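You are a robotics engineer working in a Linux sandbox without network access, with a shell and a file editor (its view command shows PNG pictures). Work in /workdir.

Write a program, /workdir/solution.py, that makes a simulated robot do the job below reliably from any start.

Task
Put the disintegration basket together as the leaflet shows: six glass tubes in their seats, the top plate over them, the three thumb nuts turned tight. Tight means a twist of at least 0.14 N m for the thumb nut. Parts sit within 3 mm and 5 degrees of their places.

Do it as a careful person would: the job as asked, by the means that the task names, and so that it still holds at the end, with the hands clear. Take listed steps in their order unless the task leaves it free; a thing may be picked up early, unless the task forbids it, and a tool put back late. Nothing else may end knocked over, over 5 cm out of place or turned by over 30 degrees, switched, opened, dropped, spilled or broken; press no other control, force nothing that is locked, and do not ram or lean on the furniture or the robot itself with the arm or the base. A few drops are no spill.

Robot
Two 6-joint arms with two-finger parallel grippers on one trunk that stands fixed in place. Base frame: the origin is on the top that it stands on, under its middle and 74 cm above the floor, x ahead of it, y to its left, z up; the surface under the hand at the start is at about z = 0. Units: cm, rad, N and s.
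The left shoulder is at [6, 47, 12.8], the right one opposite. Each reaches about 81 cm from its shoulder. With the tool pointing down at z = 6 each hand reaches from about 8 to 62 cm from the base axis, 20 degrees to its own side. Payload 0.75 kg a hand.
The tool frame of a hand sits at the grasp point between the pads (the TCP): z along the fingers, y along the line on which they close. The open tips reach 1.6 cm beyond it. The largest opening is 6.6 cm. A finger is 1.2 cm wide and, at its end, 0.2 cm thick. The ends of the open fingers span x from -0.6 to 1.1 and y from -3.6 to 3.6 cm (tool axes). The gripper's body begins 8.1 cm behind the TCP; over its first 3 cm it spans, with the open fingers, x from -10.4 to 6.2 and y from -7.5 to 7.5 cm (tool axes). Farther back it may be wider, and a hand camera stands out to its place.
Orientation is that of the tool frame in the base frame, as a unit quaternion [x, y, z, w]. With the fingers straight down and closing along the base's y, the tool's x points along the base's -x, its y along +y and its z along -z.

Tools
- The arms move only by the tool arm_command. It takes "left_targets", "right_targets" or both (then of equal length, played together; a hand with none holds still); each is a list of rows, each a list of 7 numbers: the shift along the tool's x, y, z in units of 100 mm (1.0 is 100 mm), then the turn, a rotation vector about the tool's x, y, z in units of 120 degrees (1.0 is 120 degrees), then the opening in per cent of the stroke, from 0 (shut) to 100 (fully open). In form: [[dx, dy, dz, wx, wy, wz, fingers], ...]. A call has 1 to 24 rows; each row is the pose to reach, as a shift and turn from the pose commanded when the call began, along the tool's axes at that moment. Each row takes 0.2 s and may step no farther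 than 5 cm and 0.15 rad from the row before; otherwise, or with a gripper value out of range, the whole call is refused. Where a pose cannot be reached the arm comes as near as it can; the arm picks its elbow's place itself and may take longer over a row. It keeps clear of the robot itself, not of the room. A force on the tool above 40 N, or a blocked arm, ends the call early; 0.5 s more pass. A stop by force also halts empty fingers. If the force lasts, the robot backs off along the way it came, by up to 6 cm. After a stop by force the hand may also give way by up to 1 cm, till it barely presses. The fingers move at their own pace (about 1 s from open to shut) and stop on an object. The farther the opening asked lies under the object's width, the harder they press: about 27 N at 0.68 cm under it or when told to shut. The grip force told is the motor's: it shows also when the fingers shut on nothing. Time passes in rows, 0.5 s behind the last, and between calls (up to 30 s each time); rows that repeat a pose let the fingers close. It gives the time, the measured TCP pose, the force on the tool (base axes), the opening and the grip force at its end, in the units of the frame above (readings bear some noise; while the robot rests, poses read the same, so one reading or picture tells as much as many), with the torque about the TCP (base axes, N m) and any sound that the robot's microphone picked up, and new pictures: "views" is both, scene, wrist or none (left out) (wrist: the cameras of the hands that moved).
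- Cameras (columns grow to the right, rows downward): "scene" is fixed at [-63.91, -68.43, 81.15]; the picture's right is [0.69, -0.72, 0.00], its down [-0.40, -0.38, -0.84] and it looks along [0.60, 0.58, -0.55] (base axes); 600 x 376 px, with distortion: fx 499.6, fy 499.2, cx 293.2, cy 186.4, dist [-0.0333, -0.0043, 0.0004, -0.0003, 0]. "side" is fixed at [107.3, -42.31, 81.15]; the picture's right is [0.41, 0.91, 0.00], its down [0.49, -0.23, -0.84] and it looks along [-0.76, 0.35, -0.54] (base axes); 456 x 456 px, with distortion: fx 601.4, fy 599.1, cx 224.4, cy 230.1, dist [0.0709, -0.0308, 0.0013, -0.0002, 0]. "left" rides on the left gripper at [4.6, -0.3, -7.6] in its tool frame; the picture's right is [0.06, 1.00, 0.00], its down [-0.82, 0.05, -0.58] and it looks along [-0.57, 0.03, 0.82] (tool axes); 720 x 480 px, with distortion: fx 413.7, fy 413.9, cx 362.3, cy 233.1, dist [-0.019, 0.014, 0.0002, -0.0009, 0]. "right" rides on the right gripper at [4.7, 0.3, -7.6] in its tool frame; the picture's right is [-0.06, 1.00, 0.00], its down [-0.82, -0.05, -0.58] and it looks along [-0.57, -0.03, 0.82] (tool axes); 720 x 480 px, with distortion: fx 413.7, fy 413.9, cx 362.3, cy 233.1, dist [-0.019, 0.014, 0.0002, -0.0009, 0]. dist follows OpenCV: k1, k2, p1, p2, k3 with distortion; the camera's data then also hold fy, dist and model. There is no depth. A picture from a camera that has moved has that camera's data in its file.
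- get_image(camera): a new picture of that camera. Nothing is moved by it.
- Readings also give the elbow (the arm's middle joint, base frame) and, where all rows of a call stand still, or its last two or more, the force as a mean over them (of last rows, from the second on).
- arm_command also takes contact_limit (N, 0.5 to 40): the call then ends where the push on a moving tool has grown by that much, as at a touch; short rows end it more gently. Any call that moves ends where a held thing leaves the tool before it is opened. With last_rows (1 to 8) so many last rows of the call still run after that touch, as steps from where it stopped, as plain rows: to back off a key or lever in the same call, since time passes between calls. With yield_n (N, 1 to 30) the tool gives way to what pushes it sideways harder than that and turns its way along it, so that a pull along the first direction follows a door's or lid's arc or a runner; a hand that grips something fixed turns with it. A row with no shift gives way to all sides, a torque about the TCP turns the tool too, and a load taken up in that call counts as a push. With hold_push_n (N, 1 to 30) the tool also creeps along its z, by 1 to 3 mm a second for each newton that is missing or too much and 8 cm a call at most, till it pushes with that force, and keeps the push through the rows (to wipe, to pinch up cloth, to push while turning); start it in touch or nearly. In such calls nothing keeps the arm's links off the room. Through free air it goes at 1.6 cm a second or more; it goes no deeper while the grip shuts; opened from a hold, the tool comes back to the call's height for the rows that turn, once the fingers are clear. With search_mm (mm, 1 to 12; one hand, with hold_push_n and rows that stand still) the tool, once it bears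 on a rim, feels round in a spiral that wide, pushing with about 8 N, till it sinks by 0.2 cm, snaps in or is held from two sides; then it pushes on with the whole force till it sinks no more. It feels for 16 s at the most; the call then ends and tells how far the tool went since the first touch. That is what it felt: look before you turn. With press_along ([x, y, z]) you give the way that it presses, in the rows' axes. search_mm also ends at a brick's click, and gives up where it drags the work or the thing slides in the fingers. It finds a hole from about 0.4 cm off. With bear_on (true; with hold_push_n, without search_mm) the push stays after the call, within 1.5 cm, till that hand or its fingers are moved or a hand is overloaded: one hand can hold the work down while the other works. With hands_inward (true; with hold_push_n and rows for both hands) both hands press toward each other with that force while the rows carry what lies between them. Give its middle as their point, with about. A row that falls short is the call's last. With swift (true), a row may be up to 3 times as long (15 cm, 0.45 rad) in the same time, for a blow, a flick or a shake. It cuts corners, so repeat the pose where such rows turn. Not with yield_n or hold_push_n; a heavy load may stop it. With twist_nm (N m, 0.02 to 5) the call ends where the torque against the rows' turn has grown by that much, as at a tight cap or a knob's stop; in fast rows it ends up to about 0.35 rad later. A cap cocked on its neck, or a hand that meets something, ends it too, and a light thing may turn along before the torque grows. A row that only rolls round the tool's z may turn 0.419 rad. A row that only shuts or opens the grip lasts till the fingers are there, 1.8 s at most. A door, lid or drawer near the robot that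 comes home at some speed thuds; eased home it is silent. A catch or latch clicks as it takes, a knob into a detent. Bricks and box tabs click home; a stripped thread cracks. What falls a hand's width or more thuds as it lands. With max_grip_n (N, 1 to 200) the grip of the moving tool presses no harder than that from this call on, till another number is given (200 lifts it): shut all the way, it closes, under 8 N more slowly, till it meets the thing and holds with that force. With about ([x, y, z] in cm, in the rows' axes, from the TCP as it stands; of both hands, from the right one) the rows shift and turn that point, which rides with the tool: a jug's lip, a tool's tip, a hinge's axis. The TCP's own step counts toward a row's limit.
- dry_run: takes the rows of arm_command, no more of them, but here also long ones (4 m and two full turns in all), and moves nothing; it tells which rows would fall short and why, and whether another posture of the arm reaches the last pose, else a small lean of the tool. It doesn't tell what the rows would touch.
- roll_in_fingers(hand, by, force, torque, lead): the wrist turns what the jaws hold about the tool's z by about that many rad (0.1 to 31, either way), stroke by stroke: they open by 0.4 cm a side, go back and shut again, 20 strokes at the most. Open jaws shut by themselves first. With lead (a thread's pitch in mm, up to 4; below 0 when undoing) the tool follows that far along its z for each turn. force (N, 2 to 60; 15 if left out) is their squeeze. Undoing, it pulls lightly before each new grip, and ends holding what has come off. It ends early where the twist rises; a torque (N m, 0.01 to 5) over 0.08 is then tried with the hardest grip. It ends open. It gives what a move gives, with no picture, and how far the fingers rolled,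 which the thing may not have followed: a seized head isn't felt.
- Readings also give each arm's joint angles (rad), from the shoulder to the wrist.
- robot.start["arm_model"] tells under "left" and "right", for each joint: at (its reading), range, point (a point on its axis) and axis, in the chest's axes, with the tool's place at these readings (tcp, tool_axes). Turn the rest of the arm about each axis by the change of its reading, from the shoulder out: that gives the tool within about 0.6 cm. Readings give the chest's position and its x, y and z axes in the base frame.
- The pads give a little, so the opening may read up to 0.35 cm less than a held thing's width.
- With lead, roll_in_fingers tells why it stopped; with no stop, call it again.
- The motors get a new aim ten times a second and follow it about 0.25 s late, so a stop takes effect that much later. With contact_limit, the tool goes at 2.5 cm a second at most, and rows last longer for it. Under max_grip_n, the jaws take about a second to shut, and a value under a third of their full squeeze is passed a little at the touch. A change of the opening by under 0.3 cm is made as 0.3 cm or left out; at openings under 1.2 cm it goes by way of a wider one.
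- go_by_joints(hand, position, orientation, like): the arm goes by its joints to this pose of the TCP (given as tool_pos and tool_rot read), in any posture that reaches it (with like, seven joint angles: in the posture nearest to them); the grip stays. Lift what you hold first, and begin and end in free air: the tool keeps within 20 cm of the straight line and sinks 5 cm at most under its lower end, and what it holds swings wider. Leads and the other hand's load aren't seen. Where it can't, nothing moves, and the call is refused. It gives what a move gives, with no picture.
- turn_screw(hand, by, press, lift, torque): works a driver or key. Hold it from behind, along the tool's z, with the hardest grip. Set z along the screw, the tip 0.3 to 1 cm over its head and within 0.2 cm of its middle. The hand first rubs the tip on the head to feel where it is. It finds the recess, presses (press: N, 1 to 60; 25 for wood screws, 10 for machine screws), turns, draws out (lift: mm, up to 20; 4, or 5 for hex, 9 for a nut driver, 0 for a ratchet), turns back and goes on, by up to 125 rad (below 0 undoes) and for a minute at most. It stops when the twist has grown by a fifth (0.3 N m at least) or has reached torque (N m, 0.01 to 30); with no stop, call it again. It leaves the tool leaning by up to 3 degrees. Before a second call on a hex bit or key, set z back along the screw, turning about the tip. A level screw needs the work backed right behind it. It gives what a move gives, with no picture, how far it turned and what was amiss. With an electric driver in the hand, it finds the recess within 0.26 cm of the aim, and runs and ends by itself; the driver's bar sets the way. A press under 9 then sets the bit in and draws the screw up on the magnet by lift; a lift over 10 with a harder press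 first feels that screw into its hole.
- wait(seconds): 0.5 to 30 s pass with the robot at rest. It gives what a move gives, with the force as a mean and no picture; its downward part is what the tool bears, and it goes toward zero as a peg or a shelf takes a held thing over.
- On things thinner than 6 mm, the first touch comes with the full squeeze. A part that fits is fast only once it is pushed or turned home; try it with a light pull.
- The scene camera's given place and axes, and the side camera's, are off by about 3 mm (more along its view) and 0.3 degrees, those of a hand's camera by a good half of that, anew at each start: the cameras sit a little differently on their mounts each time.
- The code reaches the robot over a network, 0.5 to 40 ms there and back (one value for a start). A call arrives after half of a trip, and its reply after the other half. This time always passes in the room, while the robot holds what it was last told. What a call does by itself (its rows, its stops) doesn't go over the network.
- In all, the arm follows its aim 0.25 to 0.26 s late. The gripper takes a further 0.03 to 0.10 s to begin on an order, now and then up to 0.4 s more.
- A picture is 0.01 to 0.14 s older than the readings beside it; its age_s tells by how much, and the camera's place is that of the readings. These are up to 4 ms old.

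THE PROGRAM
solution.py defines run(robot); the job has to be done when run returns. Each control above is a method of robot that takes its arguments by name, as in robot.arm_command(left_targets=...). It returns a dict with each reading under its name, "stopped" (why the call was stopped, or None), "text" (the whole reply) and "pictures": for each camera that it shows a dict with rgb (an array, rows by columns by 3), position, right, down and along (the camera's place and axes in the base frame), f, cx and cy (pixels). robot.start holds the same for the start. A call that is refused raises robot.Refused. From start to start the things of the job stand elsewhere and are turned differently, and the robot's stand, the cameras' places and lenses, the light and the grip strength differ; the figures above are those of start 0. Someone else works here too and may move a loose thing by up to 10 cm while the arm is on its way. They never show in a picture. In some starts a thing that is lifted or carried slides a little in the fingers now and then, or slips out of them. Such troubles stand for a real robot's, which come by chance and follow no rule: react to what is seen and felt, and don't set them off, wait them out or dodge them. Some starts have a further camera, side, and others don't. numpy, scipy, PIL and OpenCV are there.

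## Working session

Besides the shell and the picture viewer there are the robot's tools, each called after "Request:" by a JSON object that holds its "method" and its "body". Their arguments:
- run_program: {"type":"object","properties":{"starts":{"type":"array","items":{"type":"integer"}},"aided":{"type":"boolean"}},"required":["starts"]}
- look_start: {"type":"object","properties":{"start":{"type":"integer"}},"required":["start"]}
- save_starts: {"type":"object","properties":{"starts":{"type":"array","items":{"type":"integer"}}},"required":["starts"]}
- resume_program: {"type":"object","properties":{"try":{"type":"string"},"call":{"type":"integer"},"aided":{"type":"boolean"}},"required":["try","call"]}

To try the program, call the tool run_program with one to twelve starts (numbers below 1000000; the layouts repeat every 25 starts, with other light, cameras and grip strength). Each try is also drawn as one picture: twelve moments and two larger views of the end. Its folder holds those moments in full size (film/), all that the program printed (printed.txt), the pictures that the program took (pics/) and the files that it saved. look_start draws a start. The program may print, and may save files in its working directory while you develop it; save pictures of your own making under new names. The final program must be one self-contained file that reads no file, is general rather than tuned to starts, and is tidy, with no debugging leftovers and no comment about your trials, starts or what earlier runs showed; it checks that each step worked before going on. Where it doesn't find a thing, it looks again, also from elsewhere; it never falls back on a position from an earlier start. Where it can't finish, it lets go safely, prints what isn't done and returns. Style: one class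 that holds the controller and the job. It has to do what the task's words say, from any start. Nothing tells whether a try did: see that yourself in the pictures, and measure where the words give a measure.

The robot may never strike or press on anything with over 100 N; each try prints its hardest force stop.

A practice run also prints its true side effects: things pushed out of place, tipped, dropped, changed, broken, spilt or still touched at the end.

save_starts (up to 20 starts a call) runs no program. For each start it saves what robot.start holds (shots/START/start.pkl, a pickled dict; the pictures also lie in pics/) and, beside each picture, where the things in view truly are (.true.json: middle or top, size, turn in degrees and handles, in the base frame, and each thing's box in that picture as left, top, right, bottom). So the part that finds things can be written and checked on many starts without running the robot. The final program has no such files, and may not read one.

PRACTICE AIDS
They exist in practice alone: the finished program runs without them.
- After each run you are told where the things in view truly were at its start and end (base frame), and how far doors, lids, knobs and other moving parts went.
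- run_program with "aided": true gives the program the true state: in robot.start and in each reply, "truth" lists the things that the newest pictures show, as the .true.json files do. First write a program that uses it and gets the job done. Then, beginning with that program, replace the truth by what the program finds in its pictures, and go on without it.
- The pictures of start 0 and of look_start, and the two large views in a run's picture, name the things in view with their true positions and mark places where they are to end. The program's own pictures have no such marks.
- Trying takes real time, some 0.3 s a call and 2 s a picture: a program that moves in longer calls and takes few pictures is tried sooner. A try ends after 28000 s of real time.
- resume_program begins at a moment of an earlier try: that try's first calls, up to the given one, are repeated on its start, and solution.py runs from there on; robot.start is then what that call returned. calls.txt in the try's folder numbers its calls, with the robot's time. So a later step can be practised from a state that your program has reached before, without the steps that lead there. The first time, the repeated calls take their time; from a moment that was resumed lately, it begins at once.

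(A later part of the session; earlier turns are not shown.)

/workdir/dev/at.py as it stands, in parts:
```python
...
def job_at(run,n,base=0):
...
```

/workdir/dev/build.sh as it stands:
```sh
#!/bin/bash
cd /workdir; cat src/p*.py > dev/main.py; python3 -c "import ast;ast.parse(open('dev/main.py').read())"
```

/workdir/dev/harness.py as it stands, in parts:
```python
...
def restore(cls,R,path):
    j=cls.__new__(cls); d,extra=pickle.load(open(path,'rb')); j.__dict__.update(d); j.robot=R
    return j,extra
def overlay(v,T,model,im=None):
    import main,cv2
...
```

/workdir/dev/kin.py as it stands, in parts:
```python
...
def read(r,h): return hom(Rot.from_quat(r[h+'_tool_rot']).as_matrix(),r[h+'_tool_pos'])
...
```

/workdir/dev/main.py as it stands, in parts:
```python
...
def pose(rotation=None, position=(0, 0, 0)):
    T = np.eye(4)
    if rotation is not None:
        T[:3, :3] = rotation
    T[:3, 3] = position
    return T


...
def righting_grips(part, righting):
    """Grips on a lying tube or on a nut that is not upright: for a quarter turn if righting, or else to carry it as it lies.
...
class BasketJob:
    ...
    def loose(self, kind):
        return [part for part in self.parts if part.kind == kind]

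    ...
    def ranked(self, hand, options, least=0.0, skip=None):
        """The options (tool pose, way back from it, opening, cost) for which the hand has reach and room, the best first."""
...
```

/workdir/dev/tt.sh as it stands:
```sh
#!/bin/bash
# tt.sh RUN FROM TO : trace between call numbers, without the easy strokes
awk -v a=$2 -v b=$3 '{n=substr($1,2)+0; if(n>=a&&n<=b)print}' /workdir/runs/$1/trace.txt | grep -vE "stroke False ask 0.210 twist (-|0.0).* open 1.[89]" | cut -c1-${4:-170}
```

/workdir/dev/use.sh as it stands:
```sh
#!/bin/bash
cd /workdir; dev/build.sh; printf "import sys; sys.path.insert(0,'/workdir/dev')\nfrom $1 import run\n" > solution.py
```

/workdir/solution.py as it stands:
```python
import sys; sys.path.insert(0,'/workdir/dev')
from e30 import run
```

```bash
cd /workdir/dev; python3 - <<'E'
s=open('harness.py').read()
s=s.replace("j.__dict__.update(d); j.robot=R\n","j.__dict__.update(d); j.robot=R\n    for a in j.arms.values(): a.__dict__.setdefault('barred',[])\n")
open('harness.py','w').write(s)
E
python3 - <<'E'
from at import *
j=job_at('042_start23',237); t=min(j.loose('tube'),key=lambda t:t.pose[0,3])
G=j.ranked('left',righting_grips(t,True),0)
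print(len(G))
for g in G[:10]: print('%.2f'%g.cost,g.pose[:3,3],g.pose[:3,2],g.q,g.hover)
E
cd ..; dev/tt.sh 042_start23 515 660 150 | grep -v "see basket\|press" | head -50
```

```text
145
-2.53 [-8.33 24.76  2.07] [-0.    0.62 -0.79] [1.97 0.35 1.99 0.25 1.45 0.31] [1.94 0.34 1.87 0.23 1.58 0.32]
-2.37 [-8.33 24.85  2.18] [-0.    0.52 -0.86] [1.99 0.26 2.06 0.22 1.34 0.34] [1.97 0.24 1.95 0.21 1.47 0.35]
-1.99 [-8.32 23.83  1.92] [-0.    0.52 -0.86] [1.98 0.29 2.02 0.22 1.35 0.33] [1.96 0.27 1.91 0.2  1.48 0.34]
-1.97 [-8.32 23.65  2.22] [-0.    0.52 -0.86] [1.98 0.29 2.01 0.22 1.36 0.33] [1.95 0.27 1.9  0.2  1.49 0.34]
-1.80 [-8.33 25.03  1.89] [-0.    0.52 -0.86] [1.99 0.27 2.06 0.23 1.33 0.34] [1.97 0.24 1.96 0.21 1.46 0.35]
-1.77 [-8.33 24.95  2.29] [-0.    0.41 -0.91] [2.02 0.18 2.13 0.19 1.23 0.37] [2.   0.14 2.03 0.18 1.37 0.38]
-1.76 [-8.32 23.75  2.33] [-0.    0.41 -0.91] [2.   0.21 2.08 0.19 1.25 0.36] [1.98 0.17 1.99 0.17 1.38 0.37]
-1.76 [-8.31 22.55  2.37] [-0.    0.41 -0.91] [1.99 0.24 2.04 0.18 1.26 0.36] [1.97 0.2  1.94 0.17 1.4  0.36]
-1.63 [-8.32 22.7   2.05] [-0.    0.41 -0.91] [1.99 0.24 2.05 0.18 1.25 0.35] [1.97 0.21 1.95 0.17 1.39 0.36]
-1.51 [-8.33 24.32  2.27] [-0.    0.62 -0.79] [ 1.96  0.35  1.97  0.24  1.46 -2.83] [ 1.94  0.34  1.85  0.23  1.59 -2.82]
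[519 725s]   found 8 [('b', 17.8, -0.6, 4.5, 1.0), ('p', 20.4, -19.5, 3.1, 1.0), ('t', 5.2, 21.2, 1.5, -0.03), ('t', -8.7, 25.9, 1.3, -0.05), ('n', 15
[519 725s] STEP 10 [1, 3, 4, 5] False set() set() cpu 91
[519 725s]  stand_tube tube
[523 736s]   see tube [-9.01 22.07  1.6 ] d [-0.   -0.22  0.01  0.09] 0.92/63 err [ 0.33 -0.27  0.24] t90
[523 736s]  take tube z [-0.02 -0.63 -0.78] o 3.9 c -2.7
[525 740s]   see tube [-9.39 22.15  1.47] d [-0.16 -0.31  0.16  0.14] 0.86/113 err [-0.03 -0.18  0.3 ] t90
[532 747s]   grip left 0.00 -> 2.34 [-9.3  27.78  2.5 ]
[534 750s]   held tube [-3.58  0.03  4.36] [ 0.77 -0.01 -0.64] 0.90 err [ 0.04 -0.11  0.28] t90
[534 750s]  set_down
[537 758s]   held tube [-3.6   0.14  4.36] [ 0.77 -0.02 -0.64] 0.90 err [ 0.21 -0.05  0.16] t179
[541 763s]   grip left 3.34 -> 3.36 [ 0.05 13.4   5.74]
[542 765s] STEP 11 [1, 3, 4, 5] False set() set() cpu 94
[542 765s]  take tube z [ 0.  0. -1.] o 3.9 c -2.7
[544 769s]   see tube [ 1.12 13.07  0.15] d [-0.    0.14  0.23  0.15] 0.95/110 err [0.39 0.01 0.12] t180
[552 776s]   grip left 0.00 -> 2.4 [ 1.02 13.38  8.  ]
[554 779s]   held tube [0.4  0.06 7.83] [ 0.01 -0.01 -1.  ] 0.91 err [0.38 0.02 0.14] t179
[554 779s]  mate
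[557 787s]   held tube [0.49 0.1  7.84] [-0.01 -0.01 -1.  ] 0.71 err [ 0.6  0.1 -0.1] t179
[563 793s]   held tube [0.51 0.04 7.83] [-0.01 -0.01 -1.  ] 0.80 err [ 0.47  0.05 -0.05] t179
[572 810s]   SUNK 0.07/0.78 calls 9 off [ 0.07 -0.3 ] F [-0.5 -0.5  7.4]
[576 813s]   held tube [ 0.59 -0.01  7.71] [-0.01  0.   -1.  ] 0.77 err [ 0.43  0.05 -0.08] t179
[583 820s]   SUNK 0.78/0.78 calls 7 off [-0.02  0.22] F [-3.8 12.7  2.2]
[584 820s]   held tube [0.44 0.   7.69] [ 0.01  0.   -1.  ] 0.77 err [ 0.46  0.01 -0.09] t180
[586 823s]   grip left 3.10 -> 3.1 [20.53  0.05  8.01]
[588 825s] STEP 12 [0, 1, 3, 4, 5] False set() set() cpu 95
[588 825s]  stand_tube tube
[592 831s]   see tube [ 1.34 20.61  1.48] d [-0.25 -0.07  0.04 -0.12] 0.85/60 err [ 0.35 -0.13  0.04] t90
[592 831s]  take tube z [ 0.74  0.09 -0.67] o 3.9 c -2.9
[594 838s]   see tube [ 1.22 20.5   1.46] d [ 1.35 -0.07 -0.25 -0.18] 0.76/112 err [ 0.23 -0.32 -0.17] t90
[601 845s]   grip left 0.00 -> 2.4 [ 2.05 20.74  2.21]
[603 847s]   held tube [ 1.19 -0.02 -0.08] [-0.59 -0.01  0.81] 0.77 err [ 0.39 -0.21 -0.11] t90
[603 847s]  set_down
[606 854s]   held tube [ 1.2  -0.   -0.08] [-0.59 -0.02  0.81] 0.82 err [ 0.24  0.13 -0.08] t4
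[610 860s]   grip left 3.40 -> 3.39 [ 1.43 19.76  6.99]
[611 862s] STEP 13 [0, 1, 3, 4, 5] False set() set() cpu 99
[611 862s]  take tube z [ 0.  0. -1.] o 3.9 c -2.2
[613 865s]   see tube [ 1.27 20.08  0.11] d [ 0.    0.34 -0.47  0.11] 0.91/112 err [ 0.39 -0.09  0.09] t0
[620 872s]   grip left 0.00 -> 2.4 [ 1.21 19.78  7.97]
[622 874s]   held tube [0.38 0.18 7.82] [ 0.   -0.03 -1.  ] 0.93 err [ 0.39 -0.07  0.12] t1
[622 874s]  mate
[624 878s]   held tube [0.43 0.17 7.81] [-0.01 -0.03 -1.  ] 0.90 err [ 0.52  0.13 -0.02] t0
[634 888s]   held tube [0.45 0.14 7.8 ] [-0.01 -0.02 -1.  ] 0.80 err [0.36 0.04 0.03] t0
[642 896s]   SUNK 0.72/0.78 calls 8 off [0.06 0.13] F [-1.6 11.4  0.5]
[643 896s]   held tube [0.45 0.13 7.79] [-0.01 -0.02 -1.  ] 0.78 err [0.38 0.15 0.02] t1
[645 899s]   grip left 3.10 -> 3.1 [15.33  0.98  8.19]
[647 901s] STEP 14 [0, 1, 2, 3, 4, 5] False set() set() cpu 100
[648 905s]  take plate z [-0.01  0.01 -1.  ] o 3.2 c -2.1
[650 908s]   see plate [ 20.4  -19.42   0.87] d [0.06 0.02 0.04 0.06] 1.00/231 err [ 0.61 -0.02 -0.  ] t0
[656 914s]   grip right 0.00 -> 1.09 [ 20.55 -19.19   4.93]
[658 916s]   held plate [0.4  0.02 4.03] [ 0. -0. -1.] 0.87 err [ 0.59 -0.01  0.01] t0
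```

```bash
cd /workdir/dev; cat e31.py; sed -i 's/most=4/most=7/' e31.py; ./use.sh e31; cp -r ../src ../bak/src_ctx12b; df -h /workdir | tail -1; du -sh ../runs
```

```text
from trace_ import *
def run(robot): go(robot,most=4)
/dev/vda        252G  8.7G   73G  11% /
6.6G	../runs
```

Request:
{"method": "run_program", "body": {"starts": [53,66,68,69,71,73,70,61,57,65,56,62], "aided": true}}

```text
start 53: the program ran to its end; ended at 1305 s after 985 calls; force stops 0; side effects: none; picture: runs/045_start53/film.png
truly, at the start (base frame, cm): basket frame middle [19.6, -3.2, 4.6], turned 69.0 degrees; basket tube middle [9.2, 33.1, 3.9], turned -176.0 degrees; basket tube middle [13.9, 28.8, 4.7], turned -149.0 degrees; basket tube middle [13.5, 15.1, 3.9], turned 3.0 degrees; basket tube middle [21.7, 14.9, 3.9], turned 108.0 degrees; basket tube middle [18.2, 21.9, 4.7], turned -73.0 degrees; basket tube middle [12.3, 20.0, 4.7], turned 2.0 degrees; basket top plate middle [18.6, -21.1, 3.2], turned -83.0 degrees; thumb nut middle [9.0, -28.6, 1.4], turned 36.0 degrees; thumb nut middle [9.6, -17.4, 1.4], turned -44.0 degrees; thumb nut middle [19.3, -34.7, 1.4], turned -52.0 degrees; basket leaflet middle [43.8, 1.7, 13.3], turned -104.0 degrees; top plate holder middle [15.3, -26.0, 0.4], turned -91.0 degrees; basket tube holder middle [18.0, 27.2, 1.0], turned -91.0 degrees
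truly, at the end (base frame, cm): basket frame middle [17.3, 0.0, 4.6], turned 49.0 degrees; basket tube middle [16.4, 2.8, 4.3], turned 129.0 degrees; basket tube middle [20.2, -0.5, 4.3], turned 163.0 degrees; basket tube middle [19.2, 2.2, 4.3], turned 29.0 degrees; basket tube middle [14.5, 0.6, 4.3], turned 86.0 degrees; basket tube middle [18.3, -2.7, 4.3], turned -162.0 degrees; basket tube middle [15.4, -2.1, 4.3], turned 42.0 degrees; basket top plate middle [17.4, 0.0, 9.8], turned -71.0 degrees; thumb nut middle [21.1, 1.3, 8.8], turned 41.0 degrees; thumb nut middle [14.4, 2.6, 8.8], turned 129.0 degrees; thumb nut middle [16.6, -3.8, 8.8], turned -71.0 degrees; basket tube holder middle [18.0, 27.2, 1.0], turned -91.0 degrees; top plate holder middle [15.3, -26.0, 0.4], turned -91.0 degrees; basket leaflet middle [43.8, 1.7, 13.3], turned -104.0 degrees
The basket is put together.
END (6, True, {0, 1, 2}, {0, 1, 2}) troubles 0 calls 985 sim 1305 real 2483 cpu 54

start 66: the program ran to its end; ended at 2072 s after 1499 calls; force stops 1, the hardest at 41 N; side effects: none; picture: runs/045_start66/film.png
truly, at the start (base frame, cm): basket frame middle [21.9, 2.8, 4.6], turned 91.0 degrees; basket tube middle [10.2, 33.3, 3.9], turned 64.0 degrees; basket tube middle [16.3, 26.5, 4.7], turned -31.0 degrees; basket tube middle [18.0, 17.8, 3.9], turned -89.0 degrees; basket tube middle [29.5, 42.9, 1.3], turned -178.0 degrees; basket tube middle [21.0, 36.1, 4.7], turned 90.0 degrees; basket tube middle [23.7, 19.0, 3.9], turned 149.0 degrees; basket top plate middle [23.5, -13.2, 3.2], turned 109.0 degrees; thumb nut middle [6.8, -23.9, 0.6], turned 4.0 degrees; thumb nut middle [13.9, -18.8, 1.4], turned -27.0 degrees; thumb nut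 middle [23.8, -29.1, 1.4], turned -130.0 degrees; basket leaflet middle [46.9, -4.5, 13.3], turned -77.0 degrees; basket tube holder middle [21.6, 29.1, 1.0], turned -88.0 degrees; top plate holder middle [20.0, -20.5, 0.4], turned -90.0 degrees
truly, at the end (base frame, cm): basket frame middle [18.1, 5.2, 4.6], turned -22.0 degrees; basket tube middle [17.7, 8.1, 4.3], turned -61.0 degrees; basket tube middle [20.8, 4.1, 4.3], turned -160.0 degrees; basket tube middle [20.4, 7.0, 4.3], turned -163.0 degrees; basket tube middle [18.5, 2.4, 4.3], turned -67.0 degrees; basket tube middle [15.4, 6.3, 4.3], turned 12.0 degrees; basket tube middle [15.8, 3.4, 4.3], turned 105.0 degrees; basket top plate middle [18.1, 5.2, 9.9], turned -22.0 degrees; thumb nut middle [19.6, 8.9, 8.8], turned 113.0 degrees; thumb nut middle [20.6, 2.1, 8.8], turned -26.0 degrees; thumb nut middle [14.2, 4.7, 8.8], turned 97.0 degrees; basket tube holder middle [21.6, 29.1, 1.0], turned -88.0 degrees; top plate holder middle [20.0, -20.5, 0.4], turned -90.0 degrees; basket leaflet middle [46.9, -4.5, 13.3], turned -77.0 degrees
Looking again: a nut is not seen on its stud
Looking again: stopped in row 4 (left hand): the force on the tool passed its limit at 41 N (the readings are from after the stop); the commanded pose is now the measured one
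Looking again: a nut is not seen on its stud
Looking again: a nut is not seen on its stud
Looking again: a nut is not seen on its stud
The basket is put together.
END (6, True, {0, 1, 2}, {0, 1, 2}) troubles 5 calls 1499 sim 2072 real 3339 cpu 109

start 68: the program ran to its end; ended at 1508 s after 1082 calls; force stops 0; side effects: none; picture: runs/045_start68/film.png
truly, at the start (base frame, cm): basket frame middle [20.6, -0.5, 4.6], turned -14.0 degrees; basket tube middle [13.4, 34.4, 3.9], turned 34.0 degrees; basket tube middle [20.2, 24.0, 4.7], turned -152.0 degrees; basket tube middle [16.6, 15.2, 4.7], turned -173.0 degrees; basket tube middle [29.9, 21.3, 1.2], turned -90.0 degrees; basket tube middle [8.2, 24.9, 1.3], turned -86.0 degrees; basket tube middle [23.8, 13.0, 3.9], turned -53.0 degrees; basket top plate middle [23.0, -19.0, 3.2], turned 58.0 degrees; thumb nut middle [10.1, -31.0, 0.6], turned -5.0 degrees; thumb nut middle [21.6, -36.5, 0.6], turned 63.0 degrees; thumb nut middle [23.8, -30.4, 1.4], turned -140.0 degrees; basket leaflet middle [43.0, 6.1, 13.3], turned -92.0 degrees; top plate holder middle [21.2, -24.7, 0.4], turned -88.0 degrees; basket tube holder middle [20.0, 23.5, 1.0], turned -90.0 degrees
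truly, at the end (base frame, cm): basket frame middle [19.6, 3.0, 4.6], turned -112.0 degrees; basket tube middle [22.4, 3.4, 4.3], turned 6.0 degrees; basket tube middle [16.7, 2.5, 4.3], turned 173.0 degrees; basket tube middle [17.8, 5.2, 4.3], turned 41.0 degrees; basket tube middle [20.6, 5.6, 4.3], turned 179.0 degrees; basket tube middle [21.4, 0.7, 4.3], turned -162.0 degrees; basket tube middle [18.5, 0.3, 4.3], turned -55.0 degrees; basket top plate middle [19.6, 3.0, 9.8], turned 8.0 degrees; thumb nut middle [19.0, 6.9, 8.8], turned 150.0 degrees; thumb nut middle [23.3, 1.5, 8.8], turned 17.0 degrees; thumb nut middle [16.5, 0.5, 8.8], turned 175.0 degrees; top plate holder middle [21.2, -24.7, 0.4], turned -88.0 degrees; basket tube holder middle [20.0, 23.5, 1.0], turned -90.0 degrees; basket leaflet middle [43.0, 6.1, 13.3], turned -92.0 degrees
Looking again: the tube is not where it was
Looking again: a nut is not seen on its stud
The basket is put together.
END (6, True, {0, 1, 2}, {0, 1, 2}) troubles 2 calls 1082 sim 1508 real 2665 cpu 70

start 69: the program ran to its end; ended at 1402 s after 1019 calls; force stops 0; side effects: none; picture: runs/045_start69/film.png
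truly, at the start (base frame, cm): basket frame middle [16.2, 5.6, 4.6], turned 61.0 degrees; basket tube middle [8.3, 31.3, 3.9], turned -25.0 degrees; basket tube middle [26.3, 17.9, 3.9], turned 87.0 degrees; basket tube middle [15.1, 20.7, 4.7], turned -57.0 degrees; basket tube middle [25.3, 35.7, 4.7], turned -87.0 degrees; basket tube middle [21.6, 27.6, 4.7], turned 81.0 degrees; basket tube middle [14.3, 26.2, 4.7], turned -23.0 degrees; basket top plate middle [24.1, -13.5, 3.2], turned -46.0 degrees; thumb nut middle [14.2, -31.0, 1.4], turned 23.0 degrees; thumb nut middle [24.8, -27.3, 1.4], turned 107.0 degrees; thumb nut middle [24.2, -31.4, 1.4], turned -74.0 degrees; basket leaflet middle [44.2, -2.1, 13.3], turned -84.0 degrees; basket tube holder middle [20.0, 28.5, 1.0], turned -90.0 degrees; top plate holder middle [19.6, -21.8, 0.4], turned -92.0 degrees
truly, at the end (base frame, cm): basket frame middle [18.9, 4.2, 4.6], turned -25.0 degrees; basket tube middle [21.5, 2.9, 4.3], turned -79.0 degrees; basket tube middle [16.3, 5.4, 4.3], turned -116.0 degrees; basket tube middle [19.2, 1.3, 4.3], turned -110.0 degrees; basket tube middle [18.7, 7.0, 4.3], turned 148.0 degrees; basket tube middle [16.5, 2.5, 4.3], turned -92.0 degrees; basket tube middle [21.3, 5.8, 4.3], turned -179.0 degrees; basket top plate middle [18.9, 4.2, 9.8], turned -145.0 degrees; thumb nut middle [21.2, 0.9, 8.8], turned 11.0 degrees; thumb nut middle [15.0, 3.8, 8.8], turned 11.0 degrees; thumb nut middle [20.6, 7.8, 8.8], turned 85.0 degrees; basket tube holder middle [20.0, 28.5, 1.0], turned -90.0 degrees; top plate holder middle [19.6, -21.8, 0.4], turned -92.0 degrees; basket leaflet middle [44.2, -2.1, 13.3], turned -84.0 degrees
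The basket is put together.
END (6, True, {0, 1, 2}, {0, 1, 2}) troubles 0 calls 1019 sim 1402 real 2738 cpu 56

start 71: the program ran to its end; ended at 1566 s after 1139 calls; force stops 0; side effects: none; picture: runs/045_start71/film.png
truly, at the start (base frame, cm): basket frame middle [25.0, -9.6, 4.6], turned -119.0 degrees; basket tube middle [13.7, 31.7, 1.2], turned -168.0 degrees; basket tube middle [9.9, 6.1, 1.3], turned 123.0 degrees; basket tube middle [18.0, 12.7, 4.7], turned -90.0 degrees; basket tube middle [30.9, 29.4, 1.2], turned -61.0 degrees; basket tube middle [23.6, 18.5, 4.7], turned -90.0 degrees; basket tube middle [30.9, 14.3, 1.3], turned 90.0 degrees; basket top plate middle [26.8, -23.7, 3.2], turned 12.0 degrees; thumb nut middle [10.8, -33.9, 0.6], turned -134.0 degrees; thumb nut middle [22.0, -36.7, 1.4], turned -88.0 degrees; thumb nut middle [17.0, -27.7, 1.4], turned -24.0 degrees; basket leaflet middle [44.7, 2.7, 13.3], turned -91.0 degrees; top plate holder middle [21.4, -29.3, 0.4], turned -88.0 degrees; basket tube holder middle [20.0, 18.5, 1.0], turned -90.0 degrees
truly, at the end (base frame, cm): basket frame middle [21.1, 4.0, 4.6], turned -169.0 degrees; basket tube middle [22.0, 6.8, 4.3], turned 65.0 degrees; basket tube middle [23.9, 4.6, 4.3], turned 53.0 degrees; basket tube middle [18.2, 3.4, 4.3], turned 115.0 degrees; basket tube middle [23.0, 1.8, 4.3], turned 161.0 degrees; basket tube middle [20.1, 1.3, 4.3], turned 145.0 degrees; basket tube middle [19.1, 6.2, 4.3], turned 36.0 degrees; basket top plate middle [21.1, 4.0, 9.8], turned -49.0 degrees; thumb nut middle [24.1, 6.6, 8.8], turned -47.0 degrees; thumb nut middle [17.3, 5.3, 8.8], turned 167.0 degrees; thumb nut middle [21.9,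 0.1, 8.8], turned -24.0 degrees; top plate holder middle [21.4, -29.3, 0.4], turned -88.0 degrees; basket tube holder middle [19.9, 18.5, 1.0], turned -91.0 degrees; basket leaflet middle [44.7, 2.7, 13.3], turned -91.0 degrees
Looking again: a nut is not seen on its stud
The basket is put together.
END (6, True, {0, 1, 2}, {0, 1, 2}) troubles 1 calls 1139 sim 1566 real 2689 cpu 78

start 73: the program ran to its end; ended at 1439 s after 1072 calls; force stops 0; side effects: none; picture: runs/045_start73/film.png
truly, at the start (base frame, cm): basket frame middle [15.6, -5.1, 4.6], turned 20.0 degrees; basket tube middle [-8.9, 26.3, 1.3], turned -180.0 degrees; basket tube middle [4.8, 21.4, 1.3], turned -80.0 degrees; basket tube middle [16.1, 17.9, 4.7], turned -78.0 degrees; basket tube middle [18.6, 29.3, 4.7], turned -90.0 degrees; basket tube middle [20.9, 22.8, 4.7], turned 85.0 degrees; basket tube middle [19.5, 12.5, 3.9], turned 45.0 degrees; basket top plate middle [19.8, -19.4, 3.2], turned -28.0 degrees; thumb nut middle [1.7, -29.2, 0.6], turned 130.0 degrees; thumb nut middle [10.4, -19.3, 1.4], turned -119.0 degrees; thumb nut middle [15.4, -31.4, 1.4], turned 36.0 degrees; basket leaflet middle [39.0, 9.4, 13.3], turned -91.0 degrees; basket tube holder middle [15.0, 23.5, 1.0], turned -90.0 degrees; top plate holder middle [15.1, -26.6, 0.4], turned -93.0 degrees
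truly, at the end (base frame, cm): basket frame middle [17.5, 2.3, 4.6], turned -6.0 degrees; basket tube middle [15.8, -0.1, 4.3], turned -74.0 degrees; basket tube middle [19.2, 4.6, 4.3], turned -87.0 degrees; basket tube middle [20.4, 2.0, 4.3], turned -113.0 degrees; basket tube middle [16.3, 4.9, 4.3], turned -174.0 degrees; basket tube middle [18.7, -0.4, 4.3], turned -5.0 degrees; basket tube middle [14.6, 2.5, 4.3], turned 29.0 degrees; basket top plate middle [17.5, 2.3, 9.8], turned -6.0 degrees; thumb nut middle [20.7, 0.0, 8.8], turned 109.0 degrees; thumb nut middle [17.9, 6.2, 8.8], turned -12.0 degrees; thumb nut middle [13.9, 0.6, 8.8], turned -44.0 degrees; top plate holder middle [15.1, -26.6, 0.4], turned -93.0 degrees; basket tube holder middle [15.0, 23.5, 1.0], turned -90.0 degrees; basket leaflet middle [39.0, 9.4, 13.3], turned -91.0 degrees
The basket is put together.
END (6, True, {0, 1, 2}, {0, 1, 2}) troubles 0 calls 1072 sim 1439 real 2522 cpu 59

start 70: the program ran to its end; ended at 1638 s after 1208 calls; force stops 0; side effects: none; picture: runs/045_start70/film.png
truly, at the start (base frame, cm): basket frame middle [20.0, 2.4, 4.6], turned 53.0 degrees; basket tube middle [2.3, 34.1, 3.9], turned -66.0 degrees; basket tube middle [16.8, 18.5, 4.7], turned 99.0 degrees; basket tube middle [11.2, 14.9, 4.7], turned 3.0 degrees; basket tube middle [4.3, 22.0, 1.2], turned -96.0 degrees; basket tube middle [26.5, 22.9, 1.2], turned -95.0 degrees; basket tube middle [16.8, 26.3, 4.7], turned -92.0 degrees; basket top plate middle [9.3, -15.5, 3.2], turned -149.0 degrees; thumb nut middle [2.7, -29.2, 0.6], turned 180.0 degrees; thumb nut middle [14.6, -36.3, 0.6], turned -99.0 degrees; thumb nut middle [15.5, -28.8,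 1.4], turned -93.0 degrees; basket leaflet middle [44.2, 4.0, 13.3], turned -94.0 degrees; basket tube holder middle [15.1, 22.1, 1.0], turned -95.0 degrees; top plate holder middle [11.7, -25.1, 0.4], turned -93.0 degrees
truly, at the end (base frame, cm): basket frame middle [18.0, 6.8, 4.6], turned -44.0 degrees; basket tube middle [20.8, 7.6, 4.3], turned -64.0 degrees; basket tube middle [15.9, 8.9, 4.3], turned -134.0 degrees; basket tube middle [17.3, 4.1, 4.3], turned -83.0 degrees; basket tube middle [20.1, 4.8, 4.3], turned -91.0 degrees; basket tube middle [18.7, 9.7, 4.3], turned 107.0 degrees; basket tube middle [15.2, 6.1, 4.3], turned 84.0 degrees; basket top plate middle [18.0, 6.8, 9.9], turned 76.0 degrees; thumb nut middle [20.8, 9.7, 8.8], turned -138.0 degrees; thumb nut middle [19.1, 3.0, 8.8], turned -166.0 degrees; thumb nut middle [14.2, 7.8, 8.8], turned 144.0 degrees; top plate holder middle [11.7, -25.1, 0.4], turned -93.0 degrees; basket tube holder middle [15.1, 22.1, 1.0], turned -95.0 degrees; basket leaflet middle [44.2, 4.0, 13.3], turned -94.0 degrees
Looking again: a nut is not seen on its stud
The basket is put together.
END (6, True, {0, 1, 2}, {0, 1, 2}) troubles 1 calls 1208 sim 1638 real 2878 cpu 77

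start 61: the program ran to its end; ended at 1719 s after 1237 calls; force stops 0; side effects: none; picture: runs/045_start61/film.png
truly, at the start (base frame, cm): basket frame middle [24.3, -7.2, 4.6], turned 33.0 degrees; basket tube middle [13.7, 32.5, 3.9], turned 142.0 degrees; basket tube middle [23.5, 18.7, 4.7], turned 87.0 degrees; basket tube middle [9.3, 18.1, 1.2], turned -88.0 degrees; basket tube middle [29.5, 31.6, 1.3], turned 132.0 degrees; basket tube middle [14.0, 9.0, 3.9], turned -18.0 degrees; basket tube middle [27.0, 8.1, 3.9], turned 50.0 degrees; basket top plate middle [17.2, -24.9, 3.2], turned 171.0 degrees; thumb nut middle [10.8, -33.7, 0.6], turned -167.0 degrees; thumb nut middle [23.7, -39.7, 1.4], turned -27.0 degrees; thumb nut middle [26.1, -34.1, 1.4], turned 152.0 degrees; basket leaflet middle [43.5, -11.4, 13.3], turned -94.0 degrees; basket tube holder middle [20.5, 20.7, 1.0], turned -90.0 degrees; top plate holder middle [20.0, -30.5, 0.4], turned -90.0 degrees; lens wipe box middle [64.0, -56.0, 3.5], turned -97.0 degrees
truly, at the end (base frame, cm): basket frame middle [19.7, 1.1, 4.6], turned -21.0 degrees; basket tube middle [21.9, 2.9, 4.3], turned 118.0 degrees; basket tube middle [17.4, -0.7, 4.3], turned 85.0 degrees; basket tube middle [22.4, 0.0, 4.3], turned 143.0 degrees; basket tube middle [17.0, 2.1, 4.3], turned 1.0 degrees; basket tube middle [19.2, 3.9, 4.3], turned -31.0 degrees; basket tube middle [20.1, -1.8, 4.3], turned 76.0 degrees; basket top plate middle [19.6, 1.1, 9.9], turned 98.0 degrees; thumb nut middle [22.1, -2.0, 8.8], turned 64.0 degrees; thumb nut middle [21.1, 4.8, 8.8], turned 12.0 degrees; thumb nut middle [15.8, 0.5, 8.8], turned 77.0 degrees; top plate holder middle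 [20.0, -30.5, 0.4], turned -90.0 degrees; basket tube holder middle [20.5, 20.7, 1.0], turned -90.0 degrees; basket leaflet middle [43.5, -11.4, 13.3], turned -94.0 degrees
Looking again: a nut is not seen on its stud
Looking again: a nut is not seen on its stud
Looking again: a nut is not seen on its stud
Looking again: a nut is not seen on its stud
The basket is put together.
END (6, True, {0, 1, 2}, {0, 1, 2}) troubles 4 calls 1237 sim 1719 real 2514 cpu 93

start 57: the program ran to its end; ended at 1404 s after 1027 calls; force stops 0; side effects: none; picture: runs/045_start57/film.png
truly, at the start (base frame, cm): basket frame middle [17.5, 10.3, 4.6], turned 93.0 degrees; basket tube middle [17.5, 38.3, 3.9], turned 176.0 degrees; basket tube middle [15.2, 18.3, 3.9], turned -162.0 degrees; basket tube middle [17.0, 26.7, 4.7], turned -42.0 degrees; basket tube middle [26.9, 39.2, 3.9], turned -146.0 degrees; basket tube middle [25.7, 30.3, 4.7], turned -124.0 degrees; basket tube middle [25.2, 17.8, 3.9], turned 85.0 degrees; basket top plate middle [26.9, -18.1, 3.2], turned -88.0 degrees; thumb nut middle [7.8, -28.5, 0.6], turned -35.0 degrees; thumb nut middle [11.5, -13.5, 0.6], turned 25.0 degrees; thumb nut middle [24.7, -29.7, 1.4], turned -1.0 degrees; basket leaflet middle [43.3, 11.1, 13.3], turned -84.0 degrees; top plate holder middle [20.9, -24.3, 0.4], turned -97.0 degrees; basket tube holder middle [20.0, 28.5, 1.0], turned -90.0 degrees
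truly, at the end (base frame, cm): basket frame middle [16.3, 5.6, 4.6], turned -9.0 degrees; basket tube middle [18.1, 7.8, 4.3], turned -11.0 degrees; basket tube middle [15.2, 8.2, 4.3], turned 36.0 degrees; basket tube middle [19.1, 5.2, 4.3], turned -89.0 degrees; basket tube middle [17.4, 2.9, 4.3], turned 49.0 degrees; basket tube middle [13.4, 6.0, 4.3], turned 171.0 degrees; basket tube middle [14.5, 3.3, 4.3], turned 64.0 degrees; basket top plate middle [16.3, 5.6, 9.8], turned -129.0 degrees; thumb nut middle [16.9, 9.5, 8.8], turned 88.0 degrees; thumb nut middle [19.4, 3.1, 8.8], turned 41.0 degrees; thumb nut middle [12.6, 4.1, 8.8], turned -76.0 degrees; basket tube holder middle [20.0, 28.5, 1.0], turned -90.0 degrees; top plate holder middle [20.9, -24.3, 0.4], turned -97.0 degrees; basket leaflet middle [43.3, 11.1, 13.3], turned -84.0 degrees
The basket is put together.
END (6, True, {0, 1, 2}, {0, 1, 2}) troubles 0 calls 1027 sim 1404 real 2316 cpu 55

start 65: the program ran to its end; ended at 1633 s after 1204 calls; force stops 0; side effects: none; picture: runs/045_start65/film.png
truly, at the start (base frame, cm): basket frame middle [16.9, 3.6, 4.6], turned 100.0 degrees; basket tube middle [19.2, 32.1, 2.1], turned 122.0 degrees; basket tube middle [15.9, 18.0, 3.9], turned -106.0 degrees; basket tube middle [15.1, 24.2, 4.7], turned -62.0 degrees; basket tube middle [25.7, 29.9, 2.0], turned 70.0 degrees; basket tube middle [23.6, 25.7, 4.7], turned 107.0 degrees; basket tube middle [23.0, 14.5, 1.2], turned 177.0 degrees; basket top plate middle [18.0, -12.2, 3.2], turned -6.0 degrees; thumb nut middle [17.8, -34.4, 0.6], turned 81.0 degrees; thumb nut middle [25.8, -18.5, 1.4], turned -122.0 degrees; thumb nut middle [26.3, -30.8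, 0.6], turned -139.0 degrees; basket leaflet middle [47.7, -1.1, 13.3], turned -99.0 degrees; top plate holder middle [21.6, -17.8, 0.4], turned -104.0 degrees; basket tube holder middle [20.0, 28.5, 1.0], turned -90.0 degrees
truly, at the end (base frame, cm): basket frame middle [16.6, 4.5, 4.6], turned -31.0 degrees; basket tube middle [19.2, 5.9, 4.3], turned -158.0 degrees; basket tube middle [14.2, 3.1, 4.3], turned -122.0 degrees; basket tube middle [16.7, 7.4, 4.3], turned 115.0 degrees; basket tube middle [19.2, 3.0, 4.3], turned -68.0 degrees; basket tube middle [14.2, 6.0, 4.3], turned 21.0 degrees; basket tube middle [16.6, 1.6, 4.3], turned 104.0 degrees; basket top plate middle [16.7, 4.5, 9.9], turned -151.0 degrees; thumb nut middle [18.6, 1.0, 8.8], turned 86.0 degrees; thumb nut middle [12.7, 4.5, 8.8], turned 137.0 degrees; thumb nut middle [18.7, 7.9, 8.8], turned 27.0 degrees; basket tube holder middle [20.0, 28.4, 1.0], turned -90.0 degrees; top plate holder middle [21.6, -17.8, 0.4], turned -104.0 degrees
Looking again: stopped in row 7 (right hand): the held thing left the tool; the commanded pose is now the measured one
Looking again: the nut is not where it was
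The basket is put together.
END (6, True, {0, 1, 2}, {0, 1, 2}) troubles 2 calls 1204 sim 1633 real 2718 cpu 78

start 56: the program ran to its end; ended at 1793 s after 1264 calls; force stops 0; side effects: none; picture: runs/045_start56/film.png
truly, at the start (base frame, cm): basket frame middle [15.1, 5.2, 4.6], turned -17.0 degrees; basket tube middle [4.3, 26.8, 3.9], turned -127.0 degrees; basket tube middle [3.4, 17.7, 1.2], turned 90.0 degrees; basket tube middle [13.1, 18.0, 4.7], turned -93.0 degrees; basket tube middle [18.1, 36.4, 1.2], turned -4.0 degrees; basket tube middle [17.2, 22.4, 4.7], turned -117.0 degrees; basket tube middle [18.7, 17.7, 4.7], turned -93.0 degrees; basket top plate middle [13.8, -18.8, 3.2], turned -60.0 degrees; thumb nut middle [5.3, -30.6, 0.6], turned -127.0 degrees; thumb nut middle [14.9, -36.4, 0.6], turned 82.0 degrees; thumb nut middle [19.4, -32.6, 1.4], turned -87.0 degrees; basket leaflet middle [43.8, 1.8, 13.3], turned -108.0 degrees; basket tube holder middle [15.4, 23.7, 1.0], turned -93.0 degrees; top plate holder middle [15.0, -25.5, 0.4], turned -90.0 degrees; label tape roll middle [59.0, 49.0, 1.0], turned -90.0 degrees
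truly, at the end (base frame, cm): basket frame middle [18.7, 3.4, 4.6], turned -153.0 degrees; basket tube middle [21.3, 4.8, 4.3], turned -178.0 degrees; basket tube middle [18.6, 0.5, 4.3], turned -44.0 degrees; basket tube middle [18.8, 6.3, 4.3], turned 9.0 degrees; basket tube middle [21.1, 1.9, 4.3], turned 41.0 degrees; basket tube middle [16.3, 5.0, 4.3], turned 26.0 degrees; basket tube middle [16.2, 2.1, 4.3], turned 117.0 degrees; basket top plate middle [18.7, 3.4, 9.9], turned -153.0 degrees; thumb nut middle [20.8, 6.8, 8.8], turned -7.0 degrees; thumb nut middle [20.5, -0.1, 8.8], turned 90.0 degrees; thumb nut middle [14.7, 3.6, 8.8], turned 172.0 degrees; top plate holder middle [15.0, -25.5, 0.4], turned -90.0 degrees; basket tube holder middle [15.4, 23.7, 1.0], turned -93.0 degrees; basket leaflet middle [43.8, 1.8, 13.3], turned -108.0 degrees
Looking again: the tube is not where it was
Looking again: there is no room for the hand
The basket is put together.
END (6, True, {0, 1, 2}, {0, 1, 2}) troubles 2 calls 1264 sim 1793 real 2947 cpu 91

start 62: the program ran to its end; ended at 1449 s after 1042 calls; force stops 0; side effects: none; picture: runs/045_start62/film.png
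truly, at the start (base frame, cm): basket frame middle [14.7, -4.6, 4.6], turned -72.0 degrees; basket tube middle [9.1, 25.3, 3.9], turned 177.0 degrees; basket tube middle [8.3, 17.0, 1.3], turned 94.0 degrees; basket tube middle [23.8, 7.6, 3.9], turned 75.0 degrees; basket tube middle [14.3, 20.4, 4.7], turned -43.0 degrees; basket tube middle [23.6, 18.5, 4.7], turned -90.0 degrees; basket tube middle [18.8, 32.7, 1.2], turned 0.0 degrees; basket top plate middle [12.6, -28.9, 3.1], turned 127.0 degrees; thumb nut middle [17.6, -39.9, 1.4], turned 121.0 degrees; thumb nut middle [23.4, -28.0, 1.4], turned 55.0 degrees; thumb nut middle [26.8, -36.8, 1.4], turned 174.0 degrees; basket leaflet middle [47.9, -12.6, 13.3], turned -71.0 degrees; basket tube holder middle [20.0, 18.5, 1.0], turned -90.0 degrees; top plate holder middle [20.6, -31.3, 0.4], turned -72.0 degrees
truly, at the end (base frame, cm): basket frame middle [17.8, -1.0, 4.6], turned -80.0 degrees; basket tube middle [15.1, -0.1, 4.3], turned -26.0 degrees; basket tube middle [17.3, 1.8, 4.3], turned 152.0 degrees; basket tube middle [15.7, -2.9, 4.3], turned -36.0 degrees; basket tube middle [20.0, 0.9, 4.3], turned 53.0 degrees; basket tube middle [18.4, -3.9, 4.3], turned 173.0 degrees; basket tube middle [20.6, -2.0, 4.3], turned 38.0 degrees; basket top plate middle [17.8, -1.0, 9.8], turned 160.0 degrees; thumb nut middle [21.7, -0.3, 8.8], turned 168.0 degrees; thumb nut middle [16.5, -4.7, 8.8], turned 19.0 degrees; thumb nut middle [15.3, 2.0, 8.8], turned 37.0 degrees; top plate holder middle [20.6, -31.3, 0.4], turned -72.0 degrees; basket tube holder middle [20.0, 18.5, 1.0], turned -90.0 degrees; basket leaflet middle [47.9, -12.6, 13.3], turned -71.0 degrees
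Looking again: a nut is not seen on its stud
The basket is put together.
END (6, True, {0, 1, 2}, {0, 1, 2}) troubles 1 calls 1042 sim 1449 real 2419 cpu 67
```

```bash
cd /workdir; for d in runs/045_*; do echo "== $d"; grep -B3 "TROUBLE" $d/trace.txt | cut -c1-175; done | grep -v "^--" | head -130
```

```text
== runs/045_start53
== runs/045_start56
[326 410s]  stand_tube tube
[330 418s]  take tube z [ 0.04  0.63 -0.77] o 3.9 c -2.9
[332 423s]   relocate FAILED tube [17.57 32.3   1.35]
[332 423s] TROUBLE the tube is not where it was ['next_tube:1963', 'stand_tube:1943', 'turn_upright:1793', 'take:1716', 'reach_for:1702', 'relocate:1634']
[957 1329s]   grip right 3.81 -> 3.81 [20.94  1.13 10.27]
[970 1351s]   see basket [18.21  5.13 -0.04] d [-0.57  0.1   0.05 -0.08] 0.89/251 err [-0.09 -0.27 -0.07] t0
[971 1354s] STEP 18 [0, 1, 2, 3, 4, 5] True {0, 1} {0, 1} cpu 71
[973 1357s] TROUBLE there is no room for the hand ['next_nut:2003', 'put_nut_on:2010', 'best:1682']
== runs/045_start57
== runs/045_start61
[555 748s]   fork off [-0.04  0.23  0.03] at [17.34 -4.59  9.78]
[566 761s]   grip left 2.80 -> 2.84 [22.55  0.45 10.4 ]
[566 761s]   stroke stopped ask 0.200 angle 0.9 twist -0.080 open 1.84 stopped in row 4 (left hand): the torque grew by the amount asked; the
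[567 761s] TROUBLE a nut is not seen on its stud ['tighten:2116', 'screw:2167', 'see_nut:2057']
[626 846s]   found 8 [('b', 18.2, -0.4, 4.5, 1.0), ('n', 10.2, -33.8, 0.6, 0.4000000059604645), ('n', 23.1, -39.6, 1.4, 0.38999998569488525)]
[626 846s] STEP 13 [0, 1, 2, 3, 4, 5] True {1} set() cpu 54
[626 846s]  tighten
[628 850s] TROUBLE a nut is not seen on its stud ['tighten:2113', 'see_nut:2057']
[678 919s] STEP 14 [0, 1, 2, 3, 4, 5] True {1} set() cpu 60
[678 919s]  tighten
[680 923s]   nut height -0.04 yaw 158 (([22.3, 0.1, 8.8], -100.0, 0), [([18.4, -0.4, 4.6], 158.0)])
[683 926s] TROUBLE a nut is not seen on its stud ['tighten:2113', 'see_nut:2057']
[750 1014s]   fork off [-0.09  0.06  0.04] at [16.46 -4.47  9.81]
[756 1020s]   grip left 2.80 -> 2.8 [22.46  0.19 10.43]
[756 1020s]   stroke stopped ask 0.200 angle 0.9 twist -0.130 open 1.88 stopped in row 5 (left hand): the torque grew by the amount asked; the
[757 1020s] TROUBLE a nut is not seen on its stud ['tighten:2116', 'screw:2167', 'see_nut:2057']
== runs/045_start62
[632 838s]   press lag [-0.15  0.   -0.01] F [-2.4 -5.3 -0.3]
[634 841s]   grip right 2.26 -> 2.27 [17.89 -0.89 11.53]
[646 865s]   see basket [17.96 -0.95 -0.06] d [ 0.17 -0.05  0.03 -0.05] 0.85/256 err [-0.84  0.25 -0.08] t0
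[649 872s] TROUBLE a nut is not seen on its stud ['tighten:2113', 'see_nut:2057']
== runs/045_start65
[398 494s]   grip right 0.00 -> 1.08 [ 18.66 -11.77   4.87]
[400 496s]   held plate [ 0.46 -0.    3.97] [ 0. -0. -1.] 0.87 err [0.41 0.03 0.02] t0
[400 496s]  mate
[401 498s] TROUBLE stopped in row 7 (right hand): the held thing left the tool; the commanded pose is now the measured one ['put_plate_on:1975', 'mate:1829', 'travel:1414', 'f
[922 1231s] STEP 17 [0, 1, 2, 3, 4, 5] True {0, 1} {0, 1} cpu 63
[924 1233s]  take nut z [ 0. -0. -1.] o 3.4 c -0.3
[926 1235s]   relocate FAILED nut [ 18.48 -34.41   0.09]
[926 1235s] TROUBLE the nut is not where it was ['next_nut:2003', 'put_nut_on:2010', 'take:1716', 'reach_for:1702', 'relocate:1634']
== runs/045_start66
[535 707s]   fork off [-0.07  0.17  0.17] at [16.7   6.77  9.92]
[543 716s]   grip right 2.80 -> 2.82 [21.59  0.83 10.41]
[543 716s]   stroke stopped ask 0.200 angle 0.9 twist -0.070 open 1.83 stopped in row 5 (right hand): the torque grew by the amount asked; th
[544 716s] TROUBLE a nut is not seen on its stud ['tighten:2116', 'screw:2167', 'see_nut:2057']
[925 1256s]  tighten
[925 1256s]  shift_basket
[928 1267s]   see basket [17.97  3.89 -0.01] d [-0.09 -0.09 -0.05 -0.02] 0.91/151 err [-0.53 -0.11 -0.04] t0
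[937 1277s] TROUBLE stopped in row 4 (left hand): the force on the tool passed its limit at 41 N (the readings are from after the stop); the commanded pose is now the measured
[1141 1575s]   fork off [ 0.04 -0.23  0.13] at [17.97  8.1   9.84]
[1146 1580s]   grip right 2.80 -> 2.82 [20.78  1.37 10.87]
[1146 1580s]   stroke stopped ask 0.200 angle 0.9 twist -0.100 open 1.82 stopped in row 4 (right hand): the torque grew by the amount asked; th
[1147 1580s] TROUBLE a nut is not seen on its stud ['tighten:2116', 'screw:2167', 'see_nut:2057']
[1237 1698s]   fork off [-0.07  0.38  0.44] at [18.96 10.1   9.9 ]
[1245 1707s]   grip right 2.80 -> 2.78 [19.07  2.71 10.21]
[1245 1707s]   stroke stopped ask 0.200 angle 0.9 twist -0.160 open 1.89 stopped in row 4 (right hand): the torque grew by the amount asked; th
[1246 1707s] TROUBLE a nut is not seen on its stud ['tighten:2116', 'screw:2167', 'see_nut:2057']
[1378 1905s]   fork off [ 0.02 -0.16 -0.02] at [17.9   6.13  9.85]
[1383 1912s]   grip right 2.80 -> 2.82 [21.13 -0.41 10.2 ]
[1383 1912s]   stroke stopped ask 0.200 angle 0.9 twist -0.090 open 1.82 stopped in row 4 (right hand): the torque grew by the amount asked; th
[1384 1912s] TROUBLE a nut is not seen on its stud ['tighten:2116', 'screw:2167', 'see_nut:2057']
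== runs/045_start68
[221 264s]   see basket [20.6   0.11  0.03] d [ 0.16 -0.03  0.06  0.03] 0.88/164 err [ 0.2  -0.07  0.  ] t0
[221 264s] STEP 5 [0, 2, 3, 4] False set() set() cpu 21
[221 264s]  stand_tube tube
[228 286s] TROUBLE the tube is not where it was ['next_tube:1963', 'stand_tube:1941']
[471 603s]   see basket [20.43 -0.22  0.03] d [-0.02 -0.05  0.09 -0.13] 0.90/175 err [ 0.13 -0.12  0.01] t0
[471 603s] STEP 12 [0, 1, 2, 3, 4, 5] True {1} set() cpu 42
[471 603s]  tighten
[473 608s] TROUBLE a nut is not seen on its stud ['tighten:2113', 'see_nut:2057']
== runs/045_start69
== runs/045_start70
[600 780s]   fork off [ 0.05 -0.08  0.15] at [17.15  6.94  9.83]
[606 789s]   grip right 2.80 -> 2.79 [21.94  0.75 10.5 ]
[606 789s]   stroke slipped ask 0.200 angle 0.9 twist 0.180 open 1.8 
[607 789s] TROUBLE a nut is not seen on its stud ['tighten:2116', 'screw:2167', 'see_nut:2057']
== runs/045_start71
[930 1268s]   see basket [20.42  2.11  0.02] d [-0.27  0.02  0.01 -0.  ] 0.92/176 err [-0.68  0.01 -0.01] t0
[930 1268s] STEP 18 [0, 1, 2, 3, 4, 5] True {0, 1, 2} {0, 1} cpu 68
[930 1268s]  tighten
[932 1273s] TROUBLE a nut is not seen on its stud ['tighten:2113', 'see_nut:2057']
== runs/045_start73
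```

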